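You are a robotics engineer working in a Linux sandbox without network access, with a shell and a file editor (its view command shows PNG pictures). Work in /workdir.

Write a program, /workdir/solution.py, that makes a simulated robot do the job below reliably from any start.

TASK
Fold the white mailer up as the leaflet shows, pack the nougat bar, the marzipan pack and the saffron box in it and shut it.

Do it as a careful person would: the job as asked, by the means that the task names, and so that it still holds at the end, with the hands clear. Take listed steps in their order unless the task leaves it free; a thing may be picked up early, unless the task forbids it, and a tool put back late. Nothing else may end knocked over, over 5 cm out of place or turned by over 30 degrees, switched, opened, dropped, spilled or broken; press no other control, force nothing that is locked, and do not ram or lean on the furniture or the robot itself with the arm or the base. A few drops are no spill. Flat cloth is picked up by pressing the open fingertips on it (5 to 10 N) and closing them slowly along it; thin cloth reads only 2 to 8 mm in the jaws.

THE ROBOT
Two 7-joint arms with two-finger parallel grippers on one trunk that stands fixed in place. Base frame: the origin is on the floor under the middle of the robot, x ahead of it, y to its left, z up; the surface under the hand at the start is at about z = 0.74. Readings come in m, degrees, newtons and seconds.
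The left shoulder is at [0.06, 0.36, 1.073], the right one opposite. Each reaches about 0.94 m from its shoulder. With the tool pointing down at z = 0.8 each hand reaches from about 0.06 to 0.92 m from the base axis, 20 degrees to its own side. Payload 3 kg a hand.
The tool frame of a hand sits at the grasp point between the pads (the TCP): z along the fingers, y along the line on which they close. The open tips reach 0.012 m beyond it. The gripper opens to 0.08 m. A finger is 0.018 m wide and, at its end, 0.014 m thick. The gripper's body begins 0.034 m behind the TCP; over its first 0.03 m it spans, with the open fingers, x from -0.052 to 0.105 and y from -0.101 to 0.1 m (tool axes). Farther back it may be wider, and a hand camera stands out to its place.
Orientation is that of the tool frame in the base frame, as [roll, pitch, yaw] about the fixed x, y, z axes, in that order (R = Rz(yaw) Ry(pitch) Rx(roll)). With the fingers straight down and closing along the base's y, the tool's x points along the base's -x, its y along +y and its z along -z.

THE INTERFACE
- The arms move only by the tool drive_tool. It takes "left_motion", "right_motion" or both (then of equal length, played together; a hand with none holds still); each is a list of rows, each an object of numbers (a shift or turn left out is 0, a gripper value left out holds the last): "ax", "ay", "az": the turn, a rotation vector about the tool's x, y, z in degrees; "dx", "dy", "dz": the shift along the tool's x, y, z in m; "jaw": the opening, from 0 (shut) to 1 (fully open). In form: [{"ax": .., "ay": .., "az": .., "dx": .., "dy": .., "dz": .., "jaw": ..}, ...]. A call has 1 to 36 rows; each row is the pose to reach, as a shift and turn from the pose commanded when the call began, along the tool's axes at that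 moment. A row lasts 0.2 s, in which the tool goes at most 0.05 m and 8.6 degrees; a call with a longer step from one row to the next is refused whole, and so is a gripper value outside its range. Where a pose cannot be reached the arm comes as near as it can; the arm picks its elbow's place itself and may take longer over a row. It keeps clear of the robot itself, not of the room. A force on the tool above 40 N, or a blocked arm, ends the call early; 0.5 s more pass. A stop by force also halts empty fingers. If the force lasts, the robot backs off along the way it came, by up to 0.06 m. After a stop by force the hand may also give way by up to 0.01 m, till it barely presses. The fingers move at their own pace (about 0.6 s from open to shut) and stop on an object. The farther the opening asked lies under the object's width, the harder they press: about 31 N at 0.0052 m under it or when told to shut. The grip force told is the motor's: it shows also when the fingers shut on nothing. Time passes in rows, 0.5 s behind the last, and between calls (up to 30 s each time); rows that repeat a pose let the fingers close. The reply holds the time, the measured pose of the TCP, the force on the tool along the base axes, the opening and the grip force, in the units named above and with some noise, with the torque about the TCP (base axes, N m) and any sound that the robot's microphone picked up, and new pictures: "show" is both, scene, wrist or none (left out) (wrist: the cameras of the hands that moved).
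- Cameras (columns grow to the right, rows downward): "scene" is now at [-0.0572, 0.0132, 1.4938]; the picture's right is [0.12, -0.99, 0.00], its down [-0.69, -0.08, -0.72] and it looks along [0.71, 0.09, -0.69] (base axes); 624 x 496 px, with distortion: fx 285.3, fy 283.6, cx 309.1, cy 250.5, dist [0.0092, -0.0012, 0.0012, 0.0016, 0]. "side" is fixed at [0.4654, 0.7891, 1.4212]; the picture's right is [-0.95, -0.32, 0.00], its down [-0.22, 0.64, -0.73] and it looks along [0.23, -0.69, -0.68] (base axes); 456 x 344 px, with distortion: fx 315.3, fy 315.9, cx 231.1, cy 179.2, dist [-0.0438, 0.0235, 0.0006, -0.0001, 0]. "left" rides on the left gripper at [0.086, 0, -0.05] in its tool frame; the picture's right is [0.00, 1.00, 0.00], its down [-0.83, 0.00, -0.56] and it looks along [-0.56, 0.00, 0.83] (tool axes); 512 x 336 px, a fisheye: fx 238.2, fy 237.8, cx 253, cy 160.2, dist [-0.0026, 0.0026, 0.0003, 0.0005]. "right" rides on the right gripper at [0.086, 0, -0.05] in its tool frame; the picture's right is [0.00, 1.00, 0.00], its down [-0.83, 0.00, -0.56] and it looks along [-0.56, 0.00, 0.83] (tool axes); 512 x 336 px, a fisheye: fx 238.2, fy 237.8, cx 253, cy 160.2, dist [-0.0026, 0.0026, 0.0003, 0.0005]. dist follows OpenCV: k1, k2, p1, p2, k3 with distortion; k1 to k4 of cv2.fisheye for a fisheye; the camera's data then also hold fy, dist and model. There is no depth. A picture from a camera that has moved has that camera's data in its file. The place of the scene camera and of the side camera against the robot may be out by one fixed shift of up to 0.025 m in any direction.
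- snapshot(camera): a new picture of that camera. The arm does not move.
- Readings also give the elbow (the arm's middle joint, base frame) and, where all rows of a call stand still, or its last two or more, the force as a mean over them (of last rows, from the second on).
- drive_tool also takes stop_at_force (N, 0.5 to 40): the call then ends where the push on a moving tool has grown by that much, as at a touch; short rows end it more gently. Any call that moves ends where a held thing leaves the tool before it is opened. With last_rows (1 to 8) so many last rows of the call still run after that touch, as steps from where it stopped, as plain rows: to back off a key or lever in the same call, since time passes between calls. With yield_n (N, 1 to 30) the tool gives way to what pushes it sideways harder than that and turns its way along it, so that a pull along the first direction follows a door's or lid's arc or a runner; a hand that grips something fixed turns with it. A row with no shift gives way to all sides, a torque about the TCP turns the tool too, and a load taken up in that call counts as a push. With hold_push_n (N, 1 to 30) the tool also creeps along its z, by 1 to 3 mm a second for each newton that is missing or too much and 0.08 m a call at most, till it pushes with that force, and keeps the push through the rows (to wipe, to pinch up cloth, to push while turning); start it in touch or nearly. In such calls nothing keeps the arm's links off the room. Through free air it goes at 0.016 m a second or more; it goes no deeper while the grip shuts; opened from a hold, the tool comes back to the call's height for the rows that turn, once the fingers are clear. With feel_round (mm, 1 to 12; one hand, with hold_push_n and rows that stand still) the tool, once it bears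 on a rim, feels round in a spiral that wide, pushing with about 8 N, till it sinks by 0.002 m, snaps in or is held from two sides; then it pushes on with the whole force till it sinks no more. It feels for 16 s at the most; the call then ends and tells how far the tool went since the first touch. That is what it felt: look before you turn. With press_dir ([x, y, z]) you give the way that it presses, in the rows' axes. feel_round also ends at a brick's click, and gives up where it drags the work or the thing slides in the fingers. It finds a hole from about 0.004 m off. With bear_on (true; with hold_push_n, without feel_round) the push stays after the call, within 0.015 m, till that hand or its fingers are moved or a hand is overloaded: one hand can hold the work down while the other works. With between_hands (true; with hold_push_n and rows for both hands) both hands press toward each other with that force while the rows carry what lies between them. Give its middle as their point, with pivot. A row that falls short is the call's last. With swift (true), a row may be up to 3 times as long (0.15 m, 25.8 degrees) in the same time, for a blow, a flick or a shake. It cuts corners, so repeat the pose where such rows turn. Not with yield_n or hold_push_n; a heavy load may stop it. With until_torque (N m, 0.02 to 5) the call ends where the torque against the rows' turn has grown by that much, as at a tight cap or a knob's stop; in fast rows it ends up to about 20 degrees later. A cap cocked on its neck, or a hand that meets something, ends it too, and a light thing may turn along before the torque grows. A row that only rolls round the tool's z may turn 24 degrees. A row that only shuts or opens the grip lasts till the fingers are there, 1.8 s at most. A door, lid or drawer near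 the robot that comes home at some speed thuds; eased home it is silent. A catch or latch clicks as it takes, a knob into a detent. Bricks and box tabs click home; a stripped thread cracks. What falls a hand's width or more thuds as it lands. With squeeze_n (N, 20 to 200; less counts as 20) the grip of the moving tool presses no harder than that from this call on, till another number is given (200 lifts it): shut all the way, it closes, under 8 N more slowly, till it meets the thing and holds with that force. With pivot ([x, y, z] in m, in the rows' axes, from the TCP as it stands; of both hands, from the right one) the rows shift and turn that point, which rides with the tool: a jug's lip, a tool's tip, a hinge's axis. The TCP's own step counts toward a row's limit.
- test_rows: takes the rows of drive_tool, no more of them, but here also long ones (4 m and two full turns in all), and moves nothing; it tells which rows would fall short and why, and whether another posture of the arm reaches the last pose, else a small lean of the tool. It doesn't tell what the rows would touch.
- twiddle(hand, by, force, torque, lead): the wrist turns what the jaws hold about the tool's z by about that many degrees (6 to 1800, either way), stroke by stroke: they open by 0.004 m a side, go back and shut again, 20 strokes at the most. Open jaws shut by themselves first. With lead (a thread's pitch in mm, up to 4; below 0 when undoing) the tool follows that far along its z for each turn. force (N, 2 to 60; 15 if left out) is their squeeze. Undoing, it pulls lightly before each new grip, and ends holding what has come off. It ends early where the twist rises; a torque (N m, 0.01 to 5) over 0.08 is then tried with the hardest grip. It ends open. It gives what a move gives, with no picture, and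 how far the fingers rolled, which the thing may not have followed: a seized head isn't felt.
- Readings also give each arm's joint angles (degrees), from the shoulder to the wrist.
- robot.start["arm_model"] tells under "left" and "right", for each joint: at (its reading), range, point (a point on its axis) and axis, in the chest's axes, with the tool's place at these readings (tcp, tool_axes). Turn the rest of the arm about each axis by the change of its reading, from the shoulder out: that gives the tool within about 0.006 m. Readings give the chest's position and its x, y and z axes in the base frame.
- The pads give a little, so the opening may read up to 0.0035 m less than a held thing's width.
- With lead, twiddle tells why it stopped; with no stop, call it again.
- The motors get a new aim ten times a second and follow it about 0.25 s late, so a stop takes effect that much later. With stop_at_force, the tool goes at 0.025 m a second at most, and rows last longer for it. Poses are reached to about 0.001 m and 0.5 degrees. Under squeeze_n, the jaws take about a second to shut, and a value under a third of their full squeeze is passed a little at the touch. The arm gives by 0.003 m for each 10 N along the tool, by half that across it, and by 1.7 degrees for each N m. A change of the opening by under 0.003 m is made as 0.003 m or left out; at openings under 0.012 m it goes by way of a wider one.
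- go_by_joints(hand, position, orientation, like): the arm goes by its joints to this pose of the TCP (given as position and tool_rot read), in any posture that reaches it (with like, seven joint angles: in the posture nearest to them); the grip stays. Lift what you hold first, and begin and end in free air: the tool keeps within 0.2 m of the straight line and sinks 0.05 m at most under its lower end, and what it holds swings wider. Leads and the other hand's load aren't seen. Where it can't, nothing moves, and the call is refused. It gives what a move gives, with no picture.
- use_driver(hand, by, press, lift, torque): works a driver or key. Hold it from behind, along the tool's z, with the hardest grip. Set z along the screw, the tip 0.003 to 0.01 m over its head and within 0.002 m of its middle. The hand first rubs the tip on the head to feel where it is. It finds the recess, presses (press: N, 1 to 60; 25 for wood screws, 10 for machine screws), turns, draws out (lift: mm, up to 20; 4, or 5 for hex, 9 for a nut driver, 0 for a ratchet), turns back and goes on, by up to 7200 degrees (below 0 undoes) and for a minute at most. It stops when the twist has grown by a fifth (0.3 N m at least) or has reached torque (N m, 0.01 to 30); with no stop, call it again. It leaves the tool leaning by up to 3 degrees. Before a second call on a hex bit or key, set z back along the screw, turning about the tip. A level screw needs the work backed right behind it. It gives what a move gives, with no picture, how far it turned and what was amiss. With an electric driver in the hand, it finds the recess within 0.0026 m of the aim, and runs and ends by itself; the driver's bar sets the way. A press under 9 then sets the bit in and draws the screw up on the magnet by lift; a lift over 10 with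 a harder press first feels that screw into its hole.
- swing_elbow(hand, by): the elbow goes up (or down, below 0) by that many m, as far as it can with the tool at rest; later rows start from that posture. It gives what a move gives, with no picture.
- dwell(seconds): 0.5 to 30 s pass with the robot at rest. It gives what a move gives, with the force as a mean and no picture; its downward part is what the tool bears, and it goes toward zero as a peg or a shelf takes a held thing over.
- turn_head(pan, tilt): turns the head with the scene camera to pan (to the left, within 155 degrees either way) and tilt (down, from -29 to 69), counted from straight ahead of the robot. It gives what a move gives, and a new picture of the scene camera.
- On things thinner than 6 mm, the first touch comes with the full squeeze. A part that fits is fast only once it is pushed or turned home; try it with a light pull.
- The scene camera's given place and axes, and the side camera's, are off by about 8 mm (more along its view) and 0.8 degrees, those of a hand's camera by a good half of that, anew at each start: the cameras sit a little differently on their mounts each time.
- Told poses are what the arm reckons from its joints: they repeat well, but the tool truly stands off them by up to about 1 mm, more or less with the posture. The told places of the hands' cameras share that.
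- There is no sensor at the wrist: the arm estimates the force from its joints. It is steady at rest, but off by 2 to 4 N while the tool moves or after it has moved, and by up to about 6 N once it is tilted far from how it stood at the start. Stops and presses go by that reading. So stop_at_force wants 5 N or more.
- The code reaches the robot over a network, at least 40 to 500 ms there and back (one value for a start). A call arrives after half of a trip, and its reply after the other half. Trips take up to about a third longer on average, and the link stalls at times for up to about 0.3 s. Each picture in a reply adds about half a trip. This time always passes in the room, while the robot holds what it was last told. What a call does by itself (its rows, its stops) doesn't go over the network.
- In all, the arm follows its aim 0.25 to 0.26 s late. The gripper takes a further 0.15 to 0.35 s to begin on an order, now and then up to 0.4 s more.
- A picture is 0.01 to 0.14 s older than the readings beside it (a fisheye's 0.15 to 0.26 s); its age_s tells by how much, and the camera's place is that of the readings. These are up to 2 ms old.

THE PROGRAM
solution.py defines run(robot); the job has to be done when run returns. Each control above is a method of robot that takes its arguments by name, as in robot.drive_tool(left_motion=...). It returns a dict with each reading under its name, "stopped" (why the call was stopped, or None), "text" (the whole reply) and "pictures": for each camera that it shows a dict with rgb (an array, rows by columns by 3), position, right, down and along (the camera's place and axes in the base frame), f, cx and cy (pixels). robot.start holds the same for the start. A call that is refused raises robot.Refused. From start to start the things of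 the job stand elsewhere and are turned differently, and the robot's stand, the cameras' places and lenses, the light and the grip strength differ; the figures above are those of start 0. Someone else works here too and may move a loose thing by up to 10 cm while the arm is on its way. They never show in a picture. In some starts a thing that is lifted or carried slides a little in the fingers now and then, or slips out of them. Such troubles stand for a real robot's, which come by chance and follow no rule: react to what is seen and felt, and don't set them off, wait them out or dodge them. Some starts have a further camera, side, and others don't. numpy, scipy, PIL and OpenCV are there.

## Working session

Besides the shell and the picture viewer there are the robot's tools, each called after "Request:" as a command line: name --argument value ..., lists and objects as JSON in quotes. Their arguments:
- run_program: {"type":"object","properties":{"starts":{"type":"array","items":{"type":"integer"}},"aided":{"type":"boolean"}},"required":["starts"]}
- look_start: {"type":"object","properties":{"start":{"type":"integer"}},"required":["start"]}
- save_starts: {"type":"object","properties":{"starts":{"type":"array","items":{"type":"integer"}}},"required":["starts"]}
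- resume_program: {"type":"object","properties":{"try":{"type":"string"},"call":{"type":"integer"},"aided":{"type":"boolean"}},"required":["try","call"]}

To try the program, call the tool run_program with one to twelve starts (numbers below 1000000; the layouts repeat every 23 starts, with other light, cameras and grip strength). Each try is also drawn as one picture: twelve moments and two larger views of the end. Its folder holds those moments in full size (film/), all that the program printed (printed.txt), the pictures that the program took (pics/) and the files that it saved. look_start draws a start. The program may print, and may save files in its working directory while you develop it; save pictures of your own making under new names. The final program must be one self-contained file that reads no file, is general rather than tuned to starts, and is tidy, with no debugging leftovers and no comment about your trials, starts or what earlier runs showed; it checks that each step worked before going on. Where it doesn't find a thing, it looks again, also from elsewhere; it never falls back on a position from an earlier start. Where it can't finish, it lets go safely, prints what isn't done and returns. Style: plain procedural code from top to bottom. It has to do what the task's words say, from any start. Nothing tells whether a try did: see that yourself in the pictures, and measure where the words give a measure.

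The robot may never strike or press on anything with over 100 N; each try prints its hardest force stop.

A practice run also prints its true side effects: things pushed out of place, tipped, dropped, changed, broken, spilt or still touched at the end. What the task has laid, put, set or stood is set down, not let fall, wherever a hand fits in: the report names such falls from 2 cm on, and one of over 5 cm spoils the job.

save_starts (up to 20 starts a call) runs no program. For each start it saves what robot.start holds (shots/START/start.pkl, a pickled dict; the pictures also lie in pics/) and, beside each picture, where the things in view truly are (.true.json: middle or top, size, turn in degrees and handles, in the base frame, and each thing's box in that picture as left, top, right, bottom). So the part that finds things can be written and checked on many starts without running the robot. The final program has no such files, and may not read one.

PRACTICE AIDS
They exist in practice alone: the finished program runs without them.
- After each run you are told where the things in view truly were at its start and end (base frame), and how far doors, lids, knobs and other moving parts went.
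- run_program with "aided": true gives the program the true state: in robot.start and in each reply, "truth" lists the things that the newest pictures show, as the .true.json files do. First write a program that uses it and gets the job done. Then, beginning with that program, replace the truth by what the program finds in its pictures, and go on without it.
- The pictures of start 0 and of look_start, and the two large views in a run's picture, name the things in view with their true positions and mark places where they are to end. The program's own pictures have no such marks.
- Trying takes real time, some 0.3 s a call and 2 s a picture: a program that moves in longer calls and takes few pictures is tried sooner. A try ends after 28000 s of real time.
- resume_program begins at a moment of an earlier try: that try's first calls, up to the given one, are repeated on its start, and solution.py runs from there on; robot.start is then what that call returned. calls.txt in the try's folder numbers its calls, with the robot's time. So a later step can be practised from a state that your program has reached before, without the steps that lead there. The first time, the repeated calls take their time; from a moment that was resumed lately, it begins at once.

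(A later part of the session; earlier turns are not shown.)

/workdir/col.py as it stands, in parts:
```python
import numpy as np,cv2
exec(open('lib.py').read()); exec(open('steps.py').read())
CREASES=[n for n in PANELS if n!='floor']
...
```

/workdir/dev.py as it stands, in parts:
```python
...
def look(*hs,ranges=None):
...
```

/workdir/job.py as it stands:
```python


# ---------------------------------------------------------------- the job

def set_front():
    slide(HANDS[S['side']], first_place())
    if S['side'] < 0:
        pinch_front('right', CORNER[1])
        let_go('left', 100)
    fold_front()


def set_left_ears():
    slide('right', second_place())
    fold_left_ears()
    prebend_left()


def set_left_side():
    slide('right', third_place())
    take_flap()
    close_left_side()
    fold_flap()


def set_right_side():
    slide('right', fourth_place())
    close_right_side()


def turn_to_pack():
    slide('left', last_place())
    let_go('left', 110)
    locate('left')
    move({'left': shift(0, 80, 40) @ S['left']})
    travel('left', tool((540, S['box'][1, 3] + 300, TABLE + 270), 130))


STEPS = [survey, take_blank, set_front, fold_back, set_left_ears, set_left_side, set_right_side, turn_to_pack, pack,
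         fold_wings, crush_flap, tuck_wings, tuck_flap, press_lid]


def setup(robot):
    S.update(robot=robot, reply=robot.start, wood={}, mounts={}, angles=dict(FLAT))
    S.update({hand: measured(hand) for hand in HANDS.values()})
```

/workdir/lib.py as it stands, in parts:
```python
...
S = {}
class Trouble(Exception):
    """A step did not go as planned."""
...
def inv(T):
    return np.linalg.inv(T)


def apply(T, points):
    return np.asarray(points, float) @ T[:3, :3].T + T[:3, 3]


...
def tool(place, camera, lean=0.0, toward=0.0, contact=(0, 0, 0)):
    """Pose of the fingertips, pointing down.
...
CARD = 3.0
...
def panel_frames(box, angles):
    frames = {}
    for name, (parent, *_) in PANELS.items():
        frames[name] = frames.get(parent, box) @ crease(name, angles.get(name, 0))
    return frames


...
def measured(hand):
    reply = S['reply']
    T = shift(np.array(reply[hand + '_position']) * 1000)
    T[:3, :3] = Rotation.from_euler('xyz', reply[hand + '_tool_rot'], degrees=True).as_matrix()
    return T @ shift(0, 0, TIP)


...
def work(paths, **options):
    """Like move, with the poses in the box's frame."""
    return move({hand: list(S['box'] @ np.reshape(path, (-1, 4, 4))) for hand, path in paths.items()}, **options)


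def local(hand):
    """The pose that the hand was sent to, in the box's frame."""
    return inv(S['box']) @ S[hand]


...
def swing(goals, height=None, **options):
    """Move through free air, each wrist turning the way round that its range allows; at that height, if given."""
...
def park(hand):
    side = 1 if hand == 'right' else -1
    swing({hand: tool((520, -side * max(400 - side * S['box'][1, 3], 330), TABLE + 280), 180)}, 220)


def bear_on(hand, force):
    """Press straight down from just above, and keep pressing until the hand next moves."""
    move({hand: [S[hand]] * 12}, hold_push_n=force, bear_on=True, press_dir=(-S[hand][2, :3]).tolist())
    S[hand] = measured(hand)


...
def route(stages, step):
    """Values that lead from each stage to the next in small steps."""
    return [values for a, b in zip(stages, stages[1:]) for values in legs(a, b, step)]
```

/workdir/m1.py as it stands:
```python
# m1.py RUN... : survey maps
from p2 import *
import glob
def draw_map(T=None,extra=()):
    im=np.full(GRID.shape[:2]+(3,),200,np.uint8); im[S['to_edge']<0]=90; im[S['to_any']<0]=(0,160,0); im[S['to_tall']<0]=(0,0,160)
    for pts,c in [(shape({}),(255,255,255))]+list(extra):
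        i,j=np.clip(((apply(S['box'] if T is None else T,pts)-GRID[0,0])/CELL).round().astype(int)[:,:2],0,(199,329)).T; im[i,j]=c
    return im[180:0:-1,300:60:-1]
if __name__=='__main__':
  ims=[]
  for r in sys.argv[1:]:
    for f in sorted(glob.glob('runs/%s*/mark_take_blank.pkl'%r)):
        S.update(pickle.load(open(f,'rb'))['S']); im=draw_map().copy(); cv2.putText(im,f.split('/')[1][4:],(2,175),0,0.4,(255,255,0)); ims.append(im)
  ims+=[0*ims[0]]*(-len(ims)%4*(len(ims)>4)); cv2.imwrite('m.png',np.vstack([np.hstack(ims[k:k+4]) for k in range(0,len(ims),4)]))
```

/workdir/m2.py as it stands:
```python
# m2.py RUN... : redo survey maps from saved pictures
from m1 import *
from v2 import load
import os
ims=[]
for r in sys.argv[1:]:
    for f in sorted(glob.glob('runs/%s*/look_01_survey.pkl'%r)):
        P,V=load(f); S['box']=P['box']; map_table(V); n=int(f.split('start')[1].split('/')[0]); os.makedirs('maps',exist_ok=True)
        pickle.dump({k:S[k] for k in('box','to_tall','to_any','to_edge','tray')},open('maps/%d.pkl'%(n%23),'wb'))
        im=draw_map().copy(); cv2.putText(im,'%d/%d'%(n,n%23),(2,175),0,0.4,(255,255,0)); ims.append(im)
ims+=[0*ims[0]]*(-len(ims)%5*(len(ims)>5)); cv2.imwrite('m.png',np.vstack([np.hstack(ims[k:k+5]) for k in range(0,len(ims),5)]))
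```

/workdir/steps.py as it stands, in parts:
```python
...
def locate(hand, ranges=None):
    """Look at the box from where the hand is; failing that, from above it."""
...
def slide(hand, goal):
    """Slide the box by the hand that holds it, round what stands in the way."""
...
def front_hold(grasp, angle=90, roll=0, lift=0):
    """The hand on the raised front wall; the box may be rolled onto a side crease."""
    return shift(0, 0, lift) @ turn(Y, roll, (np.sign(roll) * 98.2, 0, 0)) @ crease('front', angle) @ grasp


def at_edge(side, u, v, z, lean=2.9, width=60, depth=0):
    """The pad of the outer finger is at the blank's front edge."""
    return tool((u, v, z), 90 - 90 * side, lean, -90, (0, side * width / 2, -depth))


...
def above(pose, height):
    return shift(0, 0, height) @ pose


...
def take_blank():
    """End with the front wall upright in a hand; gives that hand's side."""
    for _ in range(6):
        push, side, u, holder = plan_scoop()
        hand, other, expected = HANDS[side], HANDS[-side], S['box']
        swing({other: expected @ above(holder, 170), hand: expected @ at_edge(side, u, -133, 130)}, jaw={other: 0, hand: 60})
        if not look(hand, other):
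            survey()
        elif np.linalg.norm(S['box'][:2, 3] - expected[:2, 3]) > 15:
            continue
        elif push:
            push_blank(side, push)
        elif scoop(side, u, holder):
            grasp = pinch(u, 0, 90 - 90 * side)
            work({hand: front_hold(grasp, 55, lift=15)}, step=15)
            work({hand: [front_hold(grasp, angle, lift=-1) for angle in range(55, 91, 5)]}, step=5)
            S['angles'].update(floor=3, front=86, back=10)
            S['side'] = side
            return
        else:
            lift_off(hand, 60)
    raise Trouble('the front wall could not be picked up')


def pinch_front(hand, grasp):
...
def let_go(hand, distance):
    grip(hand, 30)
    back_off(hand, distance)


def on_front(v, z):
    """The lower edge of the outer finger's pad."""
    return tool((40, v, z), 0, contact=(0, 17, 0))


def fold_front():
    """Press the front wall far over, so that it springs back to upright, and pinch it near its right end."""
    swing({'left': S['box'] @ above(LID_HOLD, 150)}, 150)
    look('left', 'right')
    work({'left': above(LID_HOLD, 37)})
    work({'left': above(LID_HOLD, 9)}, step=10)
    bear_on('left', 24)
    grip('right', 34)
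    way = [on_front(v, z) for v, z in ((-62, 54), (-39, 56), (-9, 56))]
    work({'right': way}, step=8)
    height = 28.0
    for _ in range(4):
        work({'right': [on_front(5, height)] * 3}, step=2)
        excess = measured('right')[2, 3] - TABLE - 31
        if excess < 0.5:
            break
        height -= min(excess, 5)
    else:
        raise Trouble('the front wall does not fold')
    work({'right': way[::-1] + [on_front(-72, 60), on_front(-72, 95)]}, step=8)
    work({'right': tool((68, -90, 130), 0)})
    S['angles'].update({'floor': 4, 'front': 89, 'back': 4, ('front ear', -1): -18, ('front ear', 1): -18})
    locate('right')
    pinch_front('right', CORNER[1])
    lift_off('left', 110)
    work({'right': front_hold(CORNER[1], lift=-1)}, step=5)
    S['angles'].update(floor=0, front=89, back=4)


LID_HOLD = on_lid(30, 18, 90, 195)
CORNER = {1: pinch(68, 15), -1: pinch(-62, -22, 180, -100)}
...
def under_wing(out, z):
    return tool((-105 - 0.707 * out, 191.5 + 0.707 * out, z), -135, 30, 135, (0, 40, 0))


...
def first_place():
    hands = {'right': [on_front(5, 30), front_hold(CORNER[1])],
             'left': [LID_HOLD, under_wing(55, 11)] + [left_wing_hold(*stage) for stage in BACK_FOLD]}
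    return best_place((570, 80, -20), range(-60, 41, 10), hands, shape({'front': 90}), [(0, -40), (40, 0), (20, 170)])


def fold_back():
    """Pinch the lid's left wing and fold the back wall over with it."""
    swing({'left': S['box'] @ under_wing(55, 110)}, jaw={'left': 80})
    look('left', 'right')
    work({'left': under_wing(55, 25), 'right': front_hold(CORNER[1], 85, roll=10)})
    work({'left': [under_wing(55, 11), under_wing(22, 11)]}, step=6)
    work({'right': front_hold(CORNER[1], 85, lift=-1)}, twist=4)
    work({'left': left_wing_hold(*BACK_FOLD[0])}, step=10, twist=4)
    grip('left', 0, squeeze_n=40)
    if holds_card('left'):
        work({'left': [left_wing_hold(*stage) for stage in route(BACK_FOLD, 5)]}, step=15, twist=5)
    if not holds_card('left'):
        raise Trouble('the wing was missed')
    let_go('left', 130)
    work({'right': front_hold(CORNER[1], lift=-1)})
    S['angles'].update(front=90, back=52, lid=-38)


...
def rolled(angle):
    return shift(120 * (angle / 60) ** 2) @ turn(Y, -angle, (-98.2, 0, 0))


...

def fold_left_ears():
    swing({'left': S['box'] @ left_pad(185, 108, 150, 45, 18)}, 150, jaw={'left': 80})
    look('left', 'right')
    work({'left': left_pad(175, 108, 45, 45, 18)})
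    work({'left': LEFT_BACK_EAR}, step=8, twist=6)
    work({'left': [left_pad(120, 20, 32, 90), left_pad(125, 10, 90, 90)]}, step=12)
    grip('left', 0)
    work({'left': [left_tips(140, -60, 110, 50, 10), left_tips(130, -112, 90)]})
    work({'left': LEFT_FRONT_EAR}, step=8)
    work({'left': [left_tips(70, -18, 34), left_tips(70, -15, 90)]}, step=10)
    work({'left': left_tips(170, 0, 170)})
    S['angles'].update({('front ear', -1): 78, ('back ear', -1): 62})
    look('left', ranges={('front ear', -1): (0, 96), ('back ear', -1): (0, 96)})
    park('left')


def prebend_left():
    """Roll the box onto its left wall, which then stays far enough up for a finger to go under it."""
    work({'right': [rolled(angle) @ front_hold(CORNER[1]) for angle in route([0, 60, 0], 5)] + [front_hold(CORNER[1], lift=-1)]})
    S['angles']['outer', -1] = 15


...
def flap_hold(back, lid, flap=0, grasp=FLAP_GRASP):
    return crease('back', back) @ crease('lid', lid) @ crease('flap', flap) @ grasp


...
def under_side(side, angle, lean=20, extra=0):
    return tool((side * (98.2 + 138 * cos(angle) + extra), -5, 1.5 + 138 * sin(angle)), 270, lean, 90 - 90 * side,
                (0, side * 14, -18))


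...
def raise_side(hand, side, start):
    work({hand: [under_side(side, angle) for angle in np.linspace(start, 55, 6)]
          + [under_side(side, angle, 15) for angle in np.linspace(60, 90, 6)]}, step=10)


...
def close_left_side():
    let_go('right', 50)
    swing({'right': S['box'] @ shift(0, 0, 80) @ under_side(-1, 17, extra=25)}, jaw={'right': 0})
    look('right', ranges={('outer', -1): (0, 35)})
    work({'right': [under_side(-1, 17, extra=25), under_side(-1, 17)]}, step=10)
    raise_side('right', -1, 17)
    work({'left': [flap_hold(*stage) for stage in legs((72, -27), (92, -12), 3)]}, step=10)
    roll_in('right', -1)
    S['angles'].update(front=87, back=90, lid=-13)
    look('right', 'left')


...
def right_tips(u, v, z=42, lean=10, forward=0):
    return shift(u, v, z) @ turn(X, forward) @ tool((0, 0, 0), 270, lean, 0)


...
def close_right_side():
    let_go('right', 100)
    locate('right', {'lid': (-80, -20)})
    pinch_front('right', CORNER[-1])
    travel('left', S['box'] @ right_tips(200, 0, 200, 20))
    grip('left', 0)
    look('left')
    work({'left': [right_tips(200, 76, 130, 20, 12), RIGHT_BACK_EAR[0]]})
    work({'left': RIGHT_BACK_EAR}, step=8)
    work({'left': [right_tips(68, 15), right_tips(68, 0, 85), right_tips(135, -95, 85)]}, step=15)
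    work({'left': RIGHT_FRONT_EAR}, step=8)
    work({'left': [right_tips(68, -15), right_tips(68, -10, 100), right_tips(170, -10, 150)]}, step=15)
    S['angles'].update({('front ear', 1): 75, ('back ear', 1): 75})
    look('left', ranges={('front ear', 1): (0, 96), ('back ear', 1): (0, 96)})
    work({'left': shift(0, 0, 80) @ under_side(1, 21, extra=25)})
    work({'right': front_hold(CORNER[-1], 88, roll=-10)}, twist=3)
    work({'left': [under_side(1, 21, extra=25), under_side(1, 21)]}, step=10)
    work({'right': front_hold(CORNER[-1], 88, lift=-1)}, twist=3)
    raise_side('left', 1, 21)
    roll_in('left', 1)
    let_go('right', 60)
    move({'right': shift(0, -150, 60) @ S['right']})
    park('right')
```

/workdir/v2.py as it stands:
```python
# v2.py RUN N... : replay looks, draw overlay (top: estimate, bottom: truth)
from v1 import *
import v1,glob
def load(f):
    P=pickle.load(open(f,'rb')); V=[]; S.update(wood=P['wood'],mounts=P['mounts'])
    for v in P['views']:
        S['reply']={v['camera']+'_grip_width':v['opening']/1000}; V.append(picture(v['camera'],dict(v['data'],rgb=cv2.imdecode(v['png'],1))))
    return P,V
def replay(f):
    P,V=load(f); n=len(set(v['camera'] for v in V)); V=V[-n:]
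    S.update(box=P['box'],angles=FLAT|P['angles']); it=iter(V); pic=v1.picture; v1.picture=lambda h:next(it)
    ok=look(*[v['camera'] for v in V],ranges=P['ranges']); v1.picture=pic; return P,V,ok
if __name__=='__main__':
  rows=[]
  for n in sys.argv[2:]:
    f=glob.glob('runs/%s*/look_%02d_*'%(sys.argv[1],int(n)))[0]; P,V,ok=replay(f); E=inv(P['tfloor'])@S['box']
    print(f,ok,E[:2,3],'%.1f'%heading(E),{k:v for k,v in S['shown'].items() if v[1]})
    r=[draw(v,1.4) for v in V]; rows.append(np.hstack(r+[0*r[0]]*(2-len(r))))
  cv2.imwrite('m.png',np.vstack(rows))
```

Request:
run_program --starts '[25,3]' --aided true

```text
start 25: the program ran to its end; ended at 234 s after 145 calls; force stops 0; side effects: parcel flap is still touched; parcel left inner is still touched; picture: runs/088_start25/film.png
truly, at the start (base frame, m): white mailer middle [0.589, 0.194, 0.741], turned -89.0 degrees; nougat bar middle [0.673, -0.262, 0.754], turned -85.0 degrees; white mailer inside top [0.593, 0.194, 0.743], turned -89.0 degrees; marzipan pack middle [0.588, -0.269, 0.755], turned -85.0 degrees; saffron box middle [0.503, -0.277, 0.754], turned -85.0 degrees; white mailer front wall middle [0.5, 0.192, 0.741], turned to 0.0 degrees (shut 90.0, open 0.0); white mailer left front ear middle [0.498, 0.313, 0.741], turned to -0.0 degrees (shut 90.0, open 0.0); white mailer left outer wall middle [0.587, 0.326, 0.741], turned to -0.0 degrees (shut 90.0, open 0.0); white mailer left wall top middle [0.586, 0.363, 0.741], turned to 0.0 degrees (shut 90.0, open 0.0); white mailer back wall middle [0.68, 0.196, 0.741], turned to -0.0 degrees (shut 90.0, open 0.0); white mailer right front ear middle [0.503, 0.072, 0.741], turned to -0.0 degrees (shut 90.0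, open 0.0); white mailer left back ear middle [0.676, 0.316, 0.741], turned to 0.0 degrees (shut 90.0, open 0.0); white mailer right outer wall middle [0.592, 0.062, 0.741], turned to -0.0 degrees (shut 90.0, open 0.0); white mailer left inner wall middle [0.585, 0.399, 0.741], turned to 0.0 degrees (shut 90.0, open 0.0); white mailer right back ear middle [0.681, 0.076, 0.741], turned to 0.0 degrees (shut 90.0, open 0.0); white mailer right wall top middle [0.593, 0.026, 0.741], turned to 0.0 degrees (shut 90.0, open 0.0)
truly, at the end (base frame, m): white mailer middle [0.561, 0.024, 0.743], turned -15.0 degrees; nougat bar middle [0.673, -0.262, 0.754], turned -85.0 degrees; white mailer inside top [0.562, 0.028, 0.744], turned -15.0 degrees; marzipan pack middle [0.588, -0.269, 0.755], turned -85.0 degrees; saffron box middle [0.503, -0.277, 0.754], turned -85.0 degrees; white mailer left outer wall middle [0.465, 0.049, 0.776], turned to 89.4 degrees (shut 90.0, open 0.0); white mailer left inner wall middle [0.477, 0.046, 0.78], turned to 105.6 degrees (shut 90.0, open 0.0); white mailer left wall top middle [0.468, 0.048, 0.811], turned to 64.1 degrees (shut 90.0, open 0.0); white mailer left back ear middle [0.477, 0.08, 0.776], turned to 89.5 degrees (shut 90.0, open 0.0); white mailer left front ear middle [0.459, 0.013, 0.777], turned to 89.4 degrees (shut 90.0, open 0.0); white mailer tuck flap middle [0.583, 0.107, 0.947], turned to 1.8 degrees (shut 90.0, open 0.0); white mailer left lid wing middle [0.471, 0.12, 0.864], turned to 0.1 degrees (shut 90.0, open 0.0); white mailer lid middle [0.579, 0.091, 0.864], turned to -10.1 degrees (shut 90.0, open 0.0); white mailer back wall middle [0.575, 0.079, 0.777], turned to 87.4 degrees (shut 90.0, open 0.0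); white mailer front wall middle [0.545, -0.036, 0.774], turned to 82.4 degrees (shut 90.0, open 0.0); white mailer right lid wing middle [0.687, 0.062, 0.864], turned to 0.3 degrees (shut 90.0, open 0.0)
truly, parts that move: white mailer front wall turns from 90 (shut) to 0 (open) degrees: 0 at the start, 0 to 148.6 on the way, 82.4 at the end; white mailer left front ear turns from 90 (shut) to 0 (open) degrees: -0 at the start, -26.5 to 161.5 on the way, 89.4 at the end; white mailer left outer wall turns from 90 (shut) to 0 (open) degrees: -0 at the start, -0 to 90.3 on the way, 89.4 at the end; white mailer left wall top turns from 90 (shut) to 0 (open) degrees: 0 at the start, 0 to 71.3 on the way, 64.1 at the end; white mailer back wall turns from 90 (shut) to 0 (open) degrees: -0 at the start, -0 to 92.1 on the way, 87.4 at the end; white mailer right front ear turns from 90 (shut) to 0 (open) degrees: -0 at the start, -26.5 to -0 on the way, -9.7 at the end; white mailer left back ear turns from 90 (shut) to 0 (open) degrees: 0 at the start, -0.3 to 123 on the way, 89.5 at the end; white mailer right outer wall turns from 90 (shut) to 0 (open) degrees: -0 at the start, -0.2 to 6.5 on the way, 0.5 at the end

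start 3: the program ran to its end; ended at 56 s after 32 calls; force stops 0; side effects: parcel front is still touched; picture: runs/088_start3/film.png
truly, at the start (base frame, m): white mailer middle [0.572, 0.283, 0.741], turned -124.0 degrees; nougat bar middle [0.518, -0.031, 0.754], turned 44.0 degrees; white mailer inside top [0.575, 0.281, 0.743], turned -124.0 degrees; marzipan pack middle [0.577, -0.092, 0.755], turned 44.0 degrees; saffron box middle [0.637, -0.153, 0.754], turned 44.0 degrees; goods tray middle [0.577, -0.092, 0.746], turned 44.0 degrees; white mailer front wall middle [0.497, 0.333, 0.741], turned to 0.0 degrees (shut 90.0, open 0.0); white mailer left front ear middle [0.565, 0.432, 0.741], turned to -0.0 degrees (shut 90.0, open 0.0); white mailer left outer wall middle [0.645, 0.393, 0.741], turned to -0.0 degrees (shut 90.0, open 0.0); white mailer left wall top middle [0.665, 0.424, 0.741], turned to 0.0 degrees (shut 90.0, open 0.0); white mailer back wall middle [0.647, 0.233, 0.741], turned to -0.0 degrees (shut 90.0, open 0.0); white mailer left back ear middle [0.712, 0.334, 0.741], turned to 0.0 degrees (shut 90.0, open 0.0); white mailer left inner wall middle [0.685, 0.454, 0.741], turned to 0.0 degrees (shut 90.0, open 0.0); white mailer right front ear middle [0.432, 0.232, 0.741], turned to -0.0 degrees (shut 90.0, open 0.0); white mailer right outer wall middle [0.499, 0.173, 0.741], turned to -0.0 degrees (shut 90.0, open 0.0); white mailer right lid wing middle [0.659, 0.091, 0.741], turned to 0.0 degrees (shut 90.0, open 0.0)
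truly, at the end (base frame, m): white mailer middle [0.578, 0.276, 0.747], turned -74.0 degrees; nougat bar middle [0.518, -0.031, 0.754], turned 44.0 degrees; white mailer inside top [0.582, 0.277, 0.748], turned -74.0 degrees; marzipan pack middle [0.577, -0.092, 0.755], turned 44.0 degrees; saffron box middle [0.637, -0.153, 0.754], turned 44.0 degrees; white mailer front wall middle [0.524, 0.259, 0.785], turned to 84.0 degrees (shut 90.0, open 0.0); white mailer right front ear middle [0.558, 0.144, 0.784], turned to -0.0 degrees (shut 90.0, open 0.0); white mailer right back ear middle [0.697, 0.185, 0.744], turned to 0.1 degrees (shut 90.0, open 0.0); white mailer right outer wall middle [0.615, 0.149, 0.747], turned to 0.5 degrees (shut 90.0, open 0.0); white mailer right wall top middle [0.626, 0.114, 0.747], turned to -0.0 degrees (shut 90.0, open 0.0); white mailer right inner wall middle [0.636, 0.079, 0.747], turned to -0.0 degrees (shut 90.0, open 0.0); white mailer right lid wing middle [0.78, 0.219, 0.752], turned to 0.3 degrees (shut 90.0, open 0.0); white mailer left front ear middle [0.49, 0.375, 0.785], turned to 0.0 degrees (shut 90.0, open 0.0); white mailer back wall middle [0.664, 0.301, 0.744], turned to 8.9 degrees (shut 90.0, open 0.0); white mailer left outer wall middle [0.541, 0.402, 0.748], turned to 0.5 degrees (shut 90.0, open 0.0); white mailer lid middle [0.748, 0.326, 0.752], turned to 2.3 degrees (shut 90.0, open 0.0)
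truly, parts that move: white mailer front wall turns from 90 (shut) to 0 (open) degrees: 0 at the start, 0 to 84.5 on the way, 84 at the end; white mailer left front ear turns from 90 (shut) to 0 (open) degrees: -0 at the start, -0 to -0 on the way, 0 at the end; white mailer left outer wall turns from 90 (shut) to 0 (open) degrees: -0 at the start, -0 to 0.5 on the way, 0.5 at the end; white mailer left wall top turns from 90 (shut) to 0 (open) degrees: 0 at the start, 0 to 0 on the way, 0 at the end; white mailer back wall turns from 90 (shut) to 0 (open) degrees: -0 at the start, -0 to 30.6 on the way, 8.9 at the end; white mailer left back ear turns from 90 (shut) to 0 (open) degrees: 0 at the start, 0 to 0 on the way, 0 at the end; white mailer left inner wall turns from 90 (shut) to 0 (open) degrees: 0 at the start, 0 to 0 on the way, 0 at the end; white mailer right front ear turns from 90 (shut) to 0 (open) degrees: -0 at the start, -0 to -0 on the way, -0 at the end
```

```bash
cd /workdir; ./lg 088
```

```text
== 088_start25
9 survey [590 194] -89 err [-0.2 -0.5] -0.1 [ 0.9  0.4  0.6  0.2 -0.   0.3] [ 3.5 -0.1  1.4 -0.4 -0.1 -0.2]
9 plan 0 1 70 [-0.6  0.   0.8]
13 take_blank ok 244/293 was [0 0] -0 err [-0.6  2.4] -0.2    
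28 slide [570  80] -20
32   . l[ 31 195 153] F[ 0 -1  0] w0 r[ 69 -56  42] F[1 0 0] w3 box [0 1 4] [-4  0  0] | FW=85 BW=9 L=2
35 fold_front ok 209/227 was [ 0 -1] 0 err [-0.2  0.1] -0.1 tilt [-4  0] est 4  FW=85 
38   . l[ 30 195  40] F[ 0 -3  1] w0 r[ 70 -57  42] F[1 0 1] w3 box [0 0 4] [-4  0  0] | FW=85 BW=9 L=2
41   . l[ 29 195  12] F[ 1 -1  1] w0 r[ 70 -57  42] F[1 0 1] w3 box [0 0 4] [-4  0  0] | FW=85 BW=6
44   . l[ 30 195   6] F[-12  -5  25] w0 r[ 70 -57  43] F[3 1 1] w3 box [0 0 4] [-4  0  0] | FW=85 BW=4
47   . l[ 30 195   6] F[-12  -4  25] w0 r[ 70 -58  41] F[1 0 1] w34 box [1 1 9] [-9  0  0] | FW=57 BW=9
50   . l[ 32 200   6] F[-3  3 25] w0 r[40  7 56] F[ 1 -4  1] w35 box [ 0  8 16] [-16   0  -1] | FW=134 BW=16
53   . l[ 33 204   6] F[ 0 11 24] w0 r[43 15 31] F[  1 -21  11] w38 box [ 3 10  2] [-2  0  0] | FW=149 BW=2 lFE=-26 rFE=-26
56   . l[ 33 204   6] F[ 0 10 24] w0 r[ 39 -55  94] F[2 0 0] w35 box [ 3 10  6] [-6  0  0] | FW=83 BW=6 lFE=-10 rFE=-10
59   . l[ 33 204   6] F[ 0 11 24] w0 r[ 67 -89 129] F[ 0  0 -1] w35 box [ 3 10  6] [-6  0  0] | FW=83 BW=6 rFE=-10
61 fold_front ok 111/122 was [ -3 -10] 0 err [0.  0.3] 0.3 tilt [-6  0] est 3  FW=83(+3) BW=6(-4) TF=1(-3) rFE=-10(-5) rO=1(-3) 
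64   . l[ 31 194   6] F[ 0 10 23] w0 r[ 80 -57  93] F[1 1 0] w35 box [0 0 6] [-6  0  0] | FW=83 BW=6 rFE=-10
67   . l[ 31 194   6] F[ 0 10 23] w0 r[ 67 -57  51] F[2 1 1] w35 box [0 0 6] [-6  0  0] | FW=83 BW=6 rFE=-10
70   . l[ 31 194   6] F[ 0 10 23] w0 r[ 67 -57  50] F[1 1 1] w3 box [0 0 6] [-6  0  0] | FW=83 BW=6 rFE=-10
73   . l[ 26 185 102] F[ 1 -1 -1] w0 r[ 67 -57  50] F[1 0 1] w3 box [-1 -1  6] [-6  0  0] | FW=83 BW=6 rFE=-10
76   . l[ 27 185 102] F[ 1 -1  0] w0 r[ 68 -57  43] F[ 1 -1  2] w3 box [ 0 -1  3] [-2  0  0] | FW=88 BW=6 rFE=-10
80 fold_back ok 212/233 was [1 0] -0 err [-0.6  0.1] -0.6 tilt [-2  0] est 1  FW=88 TF=1(-3) 
90 slide [530 110] -65
95 fold_left_ears ok 146/163 was [0 1] -0 err [-0.9 -0.3] -0.5 tilt [-2  0] est 1  FW=88 
105 fold_left_ears ok 128/159 was [-1  0] -1 err [-0.9 -0.9] -0.3 tilt [-2  0] est 2  FW=88 lFE=82(+11) lBE=62(+34) 
105    HELPED
107 slide [565  30] -15
112 take_flap ok 150/172 was [2 1] -0 err [ 3.8 -1.5] -0.1 tilt [-2  0] est 2  FW=88 L=-36 
112    HELPED
120 close_left_side ok 102/139 was [0 0] 0 err [-1.5  0.5] -0.1   L=-27 lO=22 
142 TROUBLE in set_left_side the tabs of the left wall did not click in
145 end l[ 45  79 211] F[-1 -1  1] w3 r[-95  -5  28] F[1 0 0] w24 box [ 0 -7  1] [1 0 0] | FW=82 L=-10 TF=2 lT=64 lI=106
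== 088_start3
9 survey [572 283] -124 err [ 0.5 -0.2] 0.0 [-1.3  7.4  1.3  0.  -0.1 -0. ] [ 5.2  4.7  1.6 -0.   0.3  0.4]
9 plan 0 -1 40 [0.3 0.  1. ]
13 take_blank ok 251/263 was [1 0] 0 err [-1.8 -1. ] -0.3    
28 slide [582 128] -20
29 TROUBLE in set_front left hand out of reach, approached as far as the arm can: row 12 (row 12: the arm would meet the other arm; short by 0.012 m and 2.0 degrees)
32 end l[73  4 44] F[-2 -3  1] w3 r[ 40 171 104] F[-1  2  0] w0 box [ 5 10  6] [-5 -2 50] | FW=84 BW=9 L=2
```

```bash
cd /workdir; ls runs/088_start25 | grep look; sed -i 's/draw(v,1.4)/draw(v,1.2)/; s/{k:v for k,v in S\[.shown.\].items() if v\[1\]}/" ".join("%s:%d\/%d@%.0f"%(k if isinstance(k,str) else "lr"[k[1]>0]+k[0].replace(" ",""),*v,S["angles"][k]) for k,v in S["shown"].items() if v[1])/' v2.py; python3 v2.py 088_start25 7 8
```

```text
look_01_survey.pkl
look_02_take_blank.pkl
look_03_fold_front.pkl
look_04_fold_front.pkl
look_05_fold_back.pkl
look_06_fold_left_ears.pkl
look_07_fold_left_ears.pkl
look_08_take_flap.pkl
look_09_close_left_side.pkl
runs/088_start25/look_07_fold_left_ears.pkl True [-0.9 -0.8] -0.3 floor:1/1@2 lid:2/4@-37 flap:17/39@0 lfrontear:10/10@93 lbackear:10/10@96 louter:22/22@0 linner:16/16@-0 lwing:24/24@-0 rbackear:2/3@0 router:8/9@1 rwing:16/21@-0
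runs/088_start25/look_08_take_flap.pkl True [ 3.8 -1.4] -0.1 front:25/30@90 lid:2/2@-37 flap:28/29@1 louter:7/9@17 rfrontear:10/24@-10 router:19/19@-0 rinner:36/36@1 rwing:23/23@-1
```

View /workdir/m.png

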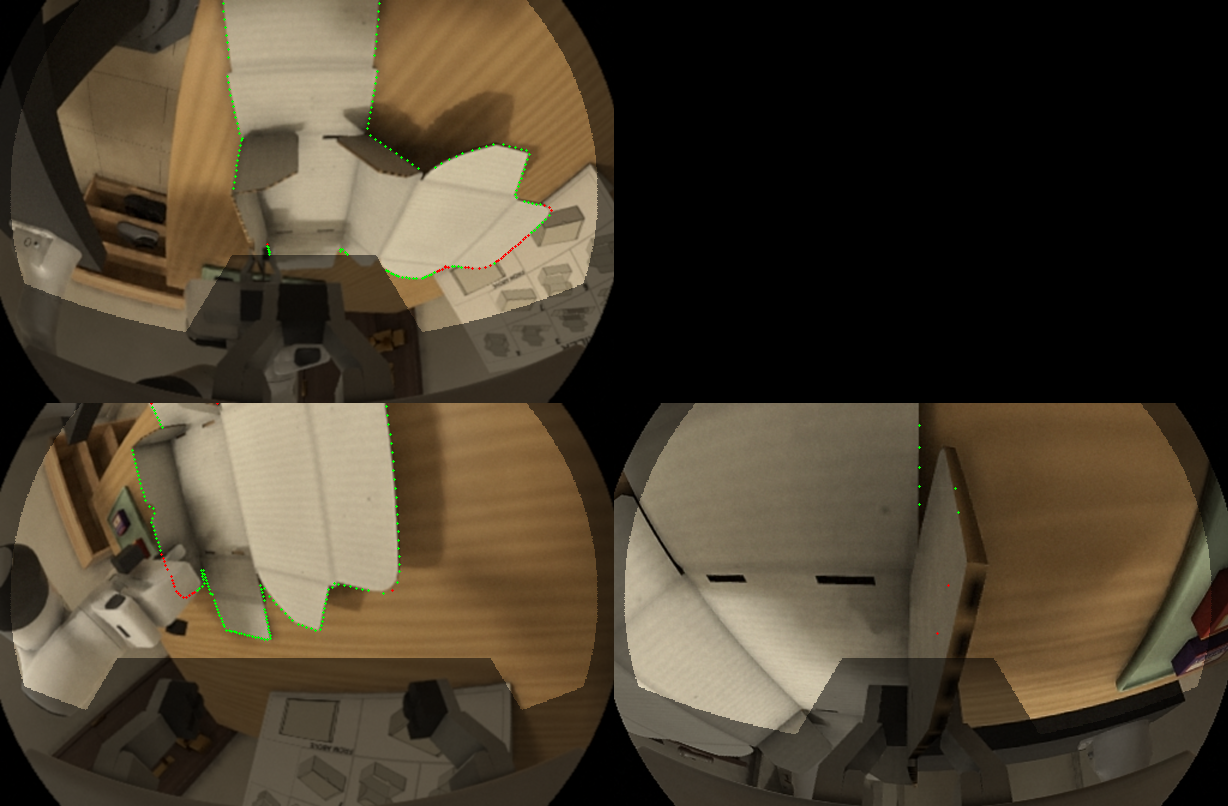

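```bash
cd /workdir; python3 - <<'E'
s=open('steps.py').read()
a=s.index("    way = [on_front"); b=s.index("    pinch_front('right', CORNER[1])\n    lift_off")
s=s[:a]+'''    way = [on_front(v, z) for v, z in ((-72, 60), (-39, 56), (-9, 56))]
    for height in (25, 22, 19, 16):
        work({'right': way}, step=8)
        work({'right': [on_front(2, height)] * 3}, step=2)
        deepest = measured('right')
        work({'right': way[::-1] + [on_front(-72, 95)]}, step=8)
        work({'right': tool((68, -90, 130), 0)})
        S['angles'].update({'floor': 5, 'front': 86, 'back': 5, ('front ear', -1): -15, ('front ear', 1): -15})
        locate('right')
        _, v, z = apply(inv(S['box']) @ deepest, (0, 17, 0))
        if np.degrees(np.arctan2(z - CARD / 2, -56.5 - v)) > 151.3:
            break
        work({'right': on_front(-72, 95)})
    else:
        raise Trouble('the front wall does not fold')
    S['angles'].update(floor=5, front=89)
'''+s[b:]
s=s.replace("on_front(5, 30)","on_front(2, 25)")
s=s.replace('''def at_edge(''','''def front_grasp():
    """Where the right hand has the upright front wall now."""
    return inv(front_hold(np.eye(4))) @ local('right')


def at_edge(''')
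s=s.replace('''    work({'left': under_wing(55, 25), 'right': front_hold(CORNER[1], 85, roll=10)})''','''    grasp = front_grasp()
    work({'left': under_wing(55, 25), 'right': front_hold(grasp, 85, roll=10)})''')
s=s.replace("work({'right': front_hold(CORNER[1], 85, lift=-1)}, twist=4)","work({'right': front_hold(grasp, 85)}, twist=4)")
s=s.replace('''    work({'right': front_hold(CORNER[1], lift=-1)})
    S['angles'].update(front=90, back=52''','''    work({'right': front_hold(grasp)})
    S['angles'].update(front=90, back=52''')
s=s.replace('''    work({'right': [rolled(angle) @ front_hold(CORNER[1]) for angle in route([0, 60, 0], 5)] + [front_hold(CORNER[1], lift=-1)]})
    S['angles']['outer', -1] = 15''','''    work({'right': [rolled(angle) @ local('right') for angle in route([0, 60, 0], 5)]})
    S['angles']['outer', -1] = 20''')
s=s.replace('''    S['angles'].update({('front ear', -1): 78, ('back ear', -1): 62})
    look('left', ranges={('front ear', -1): (0, 96), ('back ear', -1): (0, 96)})
''','''    ears_in('left', -1)
''')
s=s.replace('''    S['angles'].update({('front ear', 1): 75, ('back ear', 1): 75})
    look('left', ranges={('front ear', 1): (0, 96), ('back ear', 1): (0, 96)})
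''','''    ears_in('left', 1)
''')
s=s.replace('''def fold_left_ears():''','''def ears_in(hand, side):
    ears = [('front ear', side), ('back ear', side)]
    S['angles'].update(dict.fromkeys(ears, 72))
    locate(hand, dict.fromkeys(ears, (-24, 72)))
    return min(S['angles'][ear] for ear in ears) > 40


def fold_left_ears():''')
s=s.replace('''    work({'right': [under_side(-1, 17, extra=25), under_side(-1, 17)]}, step=10)
    raise_side('right', -1, 17)
    work({'left': [flap_hold(*stage) for stage''','''    grasp = inv(flap_hold(72, -27, 0, np.eye(4))) @ local('left')
    work({'right': [under_side(-1, 17, extra=25), under_side(-1, 17)]}, step=10)
    raise_side('right', -1, 17)
    work({'left': [flap_hold(*stage, 0, grasp) for stage''')
s=s.replace('''    look('left')
    work({'left': [right_tips(200, 76''','''    look('left')
    grasp = front_grasp()
    work({'left': [right_tips(200, 76''')
s=s.replace("front_hold(CORNER[-1], 88, roll=-10)}","front_hold(grasp, roll=-10)}").replace("front_hold(CORNER[-1], 88, lift=-1)}","front_hold(grasp)}")
s=s.replace('''            S['side'] = side
            return''','''            S['side'] = side
            return park(other)''')
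open('steps.py','w').write(s)
E
./mk "verbose=('fold_front',)"
```

```text
(no output)
```

Request:
run_program --starts '[3]' --aided true

```text
start 3: the program ran to its end; ended at 68 s after 34 calls; force stops 0; side effects: parcel front is still touched; picture: runs/089_start3/film.png
truly, at the start (base frame, m): white mailer middle [0.572, 0.283, 0.741], turned -124.0 degrees; nougat bar middle [0.518, -0.031, 0.754], turned 44.0 degrees; white mailer inside top [0.575, 0.281, 0.743], turned -124.0 degrees; marzipan pack middle [0.577, -0.092, 0.755], turned 44.0 degrees; saffron box middle [0.637, -0.153, 0.754], turned 44.0 degrees; goods tray middle [0.577, -0.092, 0.746], turned 44.0 degrees; white mailer front wall middle [0.497, 0.333, 0.741], turned to 0.0 degrees (shut 90.0, open 0.0); white mailer left front ear middle [0.565, 0.432, 0.741], turned to -0.0 degrees (shut 90.0, open 0.0); white mailer left outer wall middle [0.645, 0.393, 0.741], turned to -0.0 degrees (shut 90.0, open 0.0); white mailer left wall top middle [0.665, 0.424, 0.741], turned to 0.0 degrees (shut 90.0, open 0.0); white mailer back wall middle [0.647, 0.233, 0.741], turned to -0.0 degrees (shut 90.0, open 0.0); white mailer left back ear middle [0.712, 0.334, 0.741], turned to 0.0 degrees (shut 90.0, open 0.0); white mailer left inner wall middle [0.685, 0.454, 0.741], turned to 0.0 degrees (shut 90.0, open 0.0); white mailer right front ear middle [0.432, 0.232, 0.741], turned to -0.0 degrees (shut 90.0, open 0.0); white mailer right outer wall middle [0.499, 0.173, 0.741], turned to -0.0 degrees (shut 90.0, open 0.0); white mailer right lid wing middle [0.659, 0.091, 0.741], turned to 0.0 degrees (shut 90.0, open 0.0)
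truly, at the end (base frame, m): white mailer middle [0.582, 0.128, 0.746], turned -20.0 degrees; nougat bar middle [0.518, -0.031, 0.754], turned 44.0 degrees; white mailer inside top [0.584, 0.131, 0.747], turned -20.0 degrees; marzipan pack middle [0.577, -0.092, 0.755], turned 44.0 degrees; saffron box middle [0.637, -0.153, 0.754], turned 44.0 degrees; white mailer front wall middle [0.563, 0.074, 0.783], turned to 84.7 degrees (shut 90.0, open 0.0); white mailer right front ear middle [0.676, 0.033, 0.782], turned to -0.0 degrees (shut 90.0, open 0.0); white mailer right outer wall middle [0.706, 0.083, 0.746], turned to 0.5 degrees (shut 90.0, open 0.0); white mailer right wall top middle [0.741, 0.07, 0.746], turned to -0.1 degrees (shut 90.0, open 0.0); white mailer left front ear middle [0.45, 0.115, 0.782], turned to -0.0 degrees (shut 90.0, open 0.0); white mailer back wall middle [0.613, 0.212, 0.744], turned to 9.1 degrees (shut 90.0, open 0.0); goods tray middle [0.577, -0.092, 0.746], turned 44.0 degrees; white mailer right back ear middle [0.725, 0.17, 0.744], turned to 0.1 degrees (shut 90.0, open 0.0); white mailer right inner wall middle [0.775, 0.058, 0.747], turned to -0.0 degrees (shut 90.0, open 0.0); white mailer left outer wall middle [0.458, 0.173, 0.746], turned to 0.5 degrees (shut 90.0, open 0.0); white mailer left wall top middle [0.423, 0.185, 0.746], turned to -0.0 degrees (shut 90.0, open 0.0)
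truly, parts that move: white mailer front wall turns from 90 (shut) to 0 (open) degrees: 0 at the start, 0 to 84.9 on the way, 84.7 at the end; white mailer left front ear turns from 90 (shut) to 0 (open) degrees: -0 at the start, -0 to -0 on the way, -0 at the end; white mailer left outer wall turns from 90 (shut) to 0 (open) degrees: -0 at the start, -0 to 0.5 on the way, 0.5 at the end; white mailer left wall top turns from 90 (shut) to 0 (open) degrees: 0 at the start, 0 to 0 on the way, -0 at the end; white mailer back wall turns from 90 (shut) to 0 (open) degrees: -0 at the start, -0 to 31 on the way, 9.1 at the end; white mailer left back ear turns from 90 (shut) to 0 (open) degrees: 0 at the start, 0 to 0 on the way, -0 at the end; white mailer left inner wall turns from 90 (shut) to 0 (open) degrees: 0 at the start, 0 to 0 on the way, 0 at the end; white mailer right front ear turns from 90 (shut) to 0 (open) degrees: -0 at the start, -0 to -0 on the way, -0 at the end
```

```bash
cd /workdir; ./lg 089 | awk '!/  \. / || /FW=1[3-9]/'
```

```text
== 089_start3
9 survey [572 283] -124 err [ 0.7 -0.1] 0.1 [-1.4  7.3  1.5 -0.  -0.1 -0.1] [ 5.3  4.2  1.9 -0.1  0.3  0.5]
9 plan 0 -1 40 [0.3 0.  1. ]
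13 take_blank ok 252/263 was [1 0] 0 err [-1.8 -1. ] -0.3    
29 slide [582 128] -20
31 TROUBLE in set_front right hand out of reach, approached as far as the arm can: row 19 (row 19: the arm would meet the other arm; short by 0.023 m and 9.0 degrees)
34 end l[ 40 -57  43] F[-1 -1  1] w3 r[  83 -135  154] F[ 2 -1  0] w34 box [0 0 4] [-4  0  0] | FW=85 BW=9
```

```bash
cd /workdir; python3 - <<'E'
s=open('steps.py').read()
a=s.index("    swing({'left': S['box'] @ above(LID_HOLD, 150)}, 150)"); b=s.index("        work({'right': [on_front(2, height)] * 3}")
s=s[:a]+'''    S['angles'].update(floor=8, front=50, back=9)
    over_front = tool((60, -90, 130), 0)
    swing({'left': S['box'] @ above(LID_HOLD, 150), 'right': S['box'] @ over_front}, jaw={'left': 0, 'right': 46})
    look('left', 'right', ranges={'front': (35, 70)})
    work({'left': above(LID_HOLD, 37)})
    work({'left': above(LID_HOLD, 9)}, step=10)
    bear_on('left', 24)
    way = [on_front(v, z) for v, z in ((-72, 60), (-39, 56), (-9, 56))]
    for height in (25, 22, 19, 16):
        edge = apply(panel_frames(np.eye(4), S['angles'])['front'], (0, -123.5, 0))[1]
        work({'right': [on_front(edge - 15, 100), on_front(edge - 15, 62)]}, step=15)
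        work({'right': way}, jaw={'right': 34}, step=8)
'''+s[b:]
s=s.replace('''[on_front(-72, 95)]}, step=8)
        work({'right': tool((68, -90, 130), 0)})''','''[on_front(-72, 95)]}, step=8)
        work({'right': over_front})''')
s=s.replace("        work({'right': on_front(-72, 95)})\n","")
s=s.replace('''            S['side'] = side
            return park(other)''','''            park(other)
            slide(hand, first_place())
            return let_go(hand, 90)''')
s=s.replace('''"""End with the front wall upright in a hand; gives that hand's side."""''','''"""Pick up the front wall, and by it bring the blank to where there is room."""''')
open('steps.py','w').write(s)
s=open('job.py').read()
a=s.index('def set_front'); b=s.index('def set_left_ears'); s=s[:a]+s[b:]; s=s.replace('set_front','fold_front')
open('job.py','w').write(s)
E
./mk "verbose=('fold_front',)"
```

```text
(no output)
```

Request:
run_program --starts '[3]' --aided true

```text
start 3: the program ran to its end; ended at 174 s after 124 calls; force stops 0; side effects: parcel front is still touched; parcel left front ear is still touched; picture: runs/090_start3/film.png
truly, at the start (base frame, m): white mailer middle [0.572, 0.283, 0.741], turned -124.0 degrees; nougat bar middle [0.518, -0.031, 0.754], turned 44.0 degrees; white mailer inside top [0.575, 0.281, 0.743], turned -124.0 degrees; marzipan pack middle [0.577, -0.092, 0.755], turned 44.0 degrees; saffron box middle [0.637, -0.153, 0.754], turned 44.0 degrees; goods tray middle [0.577, -0.092, 0.746], turned 44.0 degrees; white mailer front wall middle [0.497, 0.333, 0.741], turned to 0.0 degrees (shut 90.0, open 0.0); white mailer left front ear middle [0.565, 0.432, 0.741], turned to -0.0 degrees (shut 90.0,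 open 0.0); white mailer left outer wall middle [0.645, 0.393, 0.741], turned to -0.0 degrees (shut 90.0, open 0.0); white mailer left wall top middle [0.665, 0.424, 0.741], turned to 0.0 degrees (shut 90.0, open 0.0); white mailer back wall middle [0.647, 0.233, 0.741], turned to -0.0 degrees (shut 90.0, open 0.0); white mailer left back ear middle [0.712, 0.334, 0.741], turned to 0.0 degrees (shut 90.0, open 0.0); white mailer left inner wall middle [0.685, 0.454, 0.741], turned to 0.0 degrees (shut 90.0, open 0.0); white mailer right front ear middle [0.432, 0.232, 0.741], turned to -0.0 degrees (shut 90.0, open 0.0); white mailer right outer wall middle [0.499, 0.173, 0.741], turned to -0.0 degrees (shut 90.0, open 0.0); white mailer right lid wing middle [0.659, 0.091, 0.741], turned to 0.0 degrees (shut 90.0, open 0.0)
truly, at the end (base frame, m): white mailer middle [0.591, 0.181, 0.742], turned -55.0 degrees; nougat bar middle [0.518, -0.031, 0.754], turned 44.0 degrees; white mailer inside top [0.595, 0.183, 0.743], turned -55.0 degrees; marzipan pack middle [0.577, -0.092, 0.755], turned 44.0 degrees; saffron box middle [0.637, -0.153, 0.754], turned 44.0 degrees; white mailer left front ear middle [0.514, 0.218, 0.774], turned to 142.6 degrees (shut 90.0, open 0.0); white mailer right front ear middle [0.608, 0.046, 0.774], turned to -17.4 degrees (shut 90.0, open 0.0); white mailer left outer wall middle [0.515, 0.288, 0.742], turned to 0.1 degrees (shut 90.0, open 0.0); white mailer front wall middle [0.545, 0.148, 0.775], turned to 89.8 degrees (shut 90.0, open 0.0); white mailer left back ear middle [0.579, 0.303, 0.78], turned to 60.4 degrees (shut 90.0, open 0.0); white mailer right outer wall middle [0.668, 0.073, 0.742], turned to 0.2 degrees (shut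 90.0, open 0.0); white mailer left wall top middle [0.493, 0.318, 0.742], turned to -0.0 degrees (shut 90.0, open 0.0); white mailer right wall top middle [0.689, 0.043, 0.742], turned to 1.1 degrees (shut 90.0, open 0.0); white mailer back wall middle [0.655, 0.226, 0.767], turned to 49.3 degrees (shut 90.0, open 0.0); white mailer left inner wall middle [0.472, 0.348, 0.742], turned to -0.0 degrees (shut 90.0, open 0.0); white mailer right back ear middle [0.724, 0.127, 0.766], turned to 0.8 degrees (shut 90.0, open 0.0)
truly, parts that move: white mailer front wall turns from 90 (shut) to 0 (open) degrees: 0 at the start, 0 to 152.2 on the way, 89.8 at the end; white mailer left front ear turns from 90 (shut) to 0 (open) degrees: -0 at the start, -38 to 142.9 on the way, 142.6 at the end; white mailer left outer wall turns from 90 (shut) to 0 (open) degrees: -0 at the start, -0 to 0.4 on the way, 0.1 at the end; white mailer left wall top turns from 90 (shut) to 0 (open) degrees: 0 at the start, 0 to 0 on the way, -0 at the end; white mailer back wall turns from 90 (shut) to 0 (open) degrees: -0 at the start, -0 to 83.9 on the way, 49.3 at the end; white mailer left back ear turns from 90 (shut) to 0 (open) degrees: 0 at the start, 0 to 120 on the way, 60.4 at the end; white mailer left inner wall turns from 90 (shut) to 0 (open) degrees: 0 at the start, 0 to 0 on the way, -0 at the end; white mailer right front ear turns from 90 (shut) to 0 (open) degrees: -0 at the start, -38 to -0 on the way, -17.4 at the end
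```

```bash
cd /workdir; ./lg 090 | awk '!/  \. / || /FW=(1[3-9]|[3-7])/'
```

```text
== 090_start3
9 survey [572 283] -124 err [ 0.8 -0.2] 0.1 [-1.7  7.4  1.1  0.  -0.1 -0. ] [ 5.2  4.2  1.8 -0.1  0.3  0.4]
9 plan 0 -1 40 [0.3 0.  1. ]
13 take_blank ok 252/263 was [1 0] 0 err [-1.5 -1.2] -0.4    
29 slide [582 128] -20
35   . l[ 30 194 153] F[1 1 0] w0 r[ 60 -90 131] F[ 0 -2  0] w45 box [ 1 17 10] [-10   0   2] | FW=48 BW=10 L=2
38 fold_front ok 290/299 was [ -2 -17] -2 err [-0.9 -0.3] -0.1 tilt [-10   0] est 10  FW=48 
41   . l[ 30 195  39] F[ 2  1 -1] w0 r[  55 -108  131] F[1 0 0] w45 box [ 1  1 10] [-10   0   0] | FW=48 BW=10 L=2
44   . l[ 30 195  12] F[ 1  3 -2] w0 r[  55 -108  131] F[1 0 0] w45 box [ 1  1 10] [-10   0   0] | FW=48 BW=10 L=2
47   . l[ 30 195   5] F[-11  -1  24] w0 r[  55 -109  132] F[ 1 -1  0] w45 box [ 1  1 10] [-10   0   0] | FW=48 BW=10
50   . l[ 30 195   5] F[-11  -2  24] w0 r[ 40 -89  63] F[2 1 3] w45 box [ 1  1 10] [-10   0   0] | FW=48 BW=10
53   . l[ 30 195   5] F[-10  -1  24] w0 r[40  7 58] F[ 1 -6  4] w34 box [ 1  2 15] [-16   0   0] | FW=135 BW=15
56   . l[ 32 200   5] F[-3  7 24] w0 r[43 14 31] F[  1 -19  13] w36 box [3 5 0] [0 0 0] | FW=150 lFE=-28 rFE=-28
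64 fold_front ok 93/105 was [-3 -5] -0 err [-0.4 -1.2] 0.2 tilt [-5  0] est 4  FW=84 
70   . l[ 31 196   5] F[-3  6 23] w0 r[40  9 57] F[ 0 -3  2] w34 box [ 0  2 11] [-11   0   0] | FW=135 BW=11 lFE=-11 rFE=-11
73   . l[ 31 198   5] F[-2  8 24] w0 r[43 14 29] F[  1 -22  15] w36 box [2 3 0] [0 0 0] | FW=152 lFE=-38 rFE=-38
81 fold_front ok 111/122 was [-2 -3] -0 err [-1.3 -0.7] 0.1 tilt [-5  0] est 5  FW=88 
100 fold_back ok 207/242 was [-2  1] -0 err [-0.3 -0.3] -0.2   FW=90 
110 slide [590 182] -55
115 fold_left_ears ok 157/179 was [-1 -1] -0 err [-1.4 -0.5] -0.2   FW=90 
121 TROUBLE in set_left_ears stopped in row 28 (left hand): the arm was blocked (arm near the other arm); the commanded pose is now the measured one
124 end l[-76 -23  35] F[-1  4  0] w0 r[ 69 -56  43] F[ 2 -1  4] w3 box [ 2 -1  0] [0 0 1] | FW=90 BW=49 lFE=143 lBE=60 rFE=-17
```

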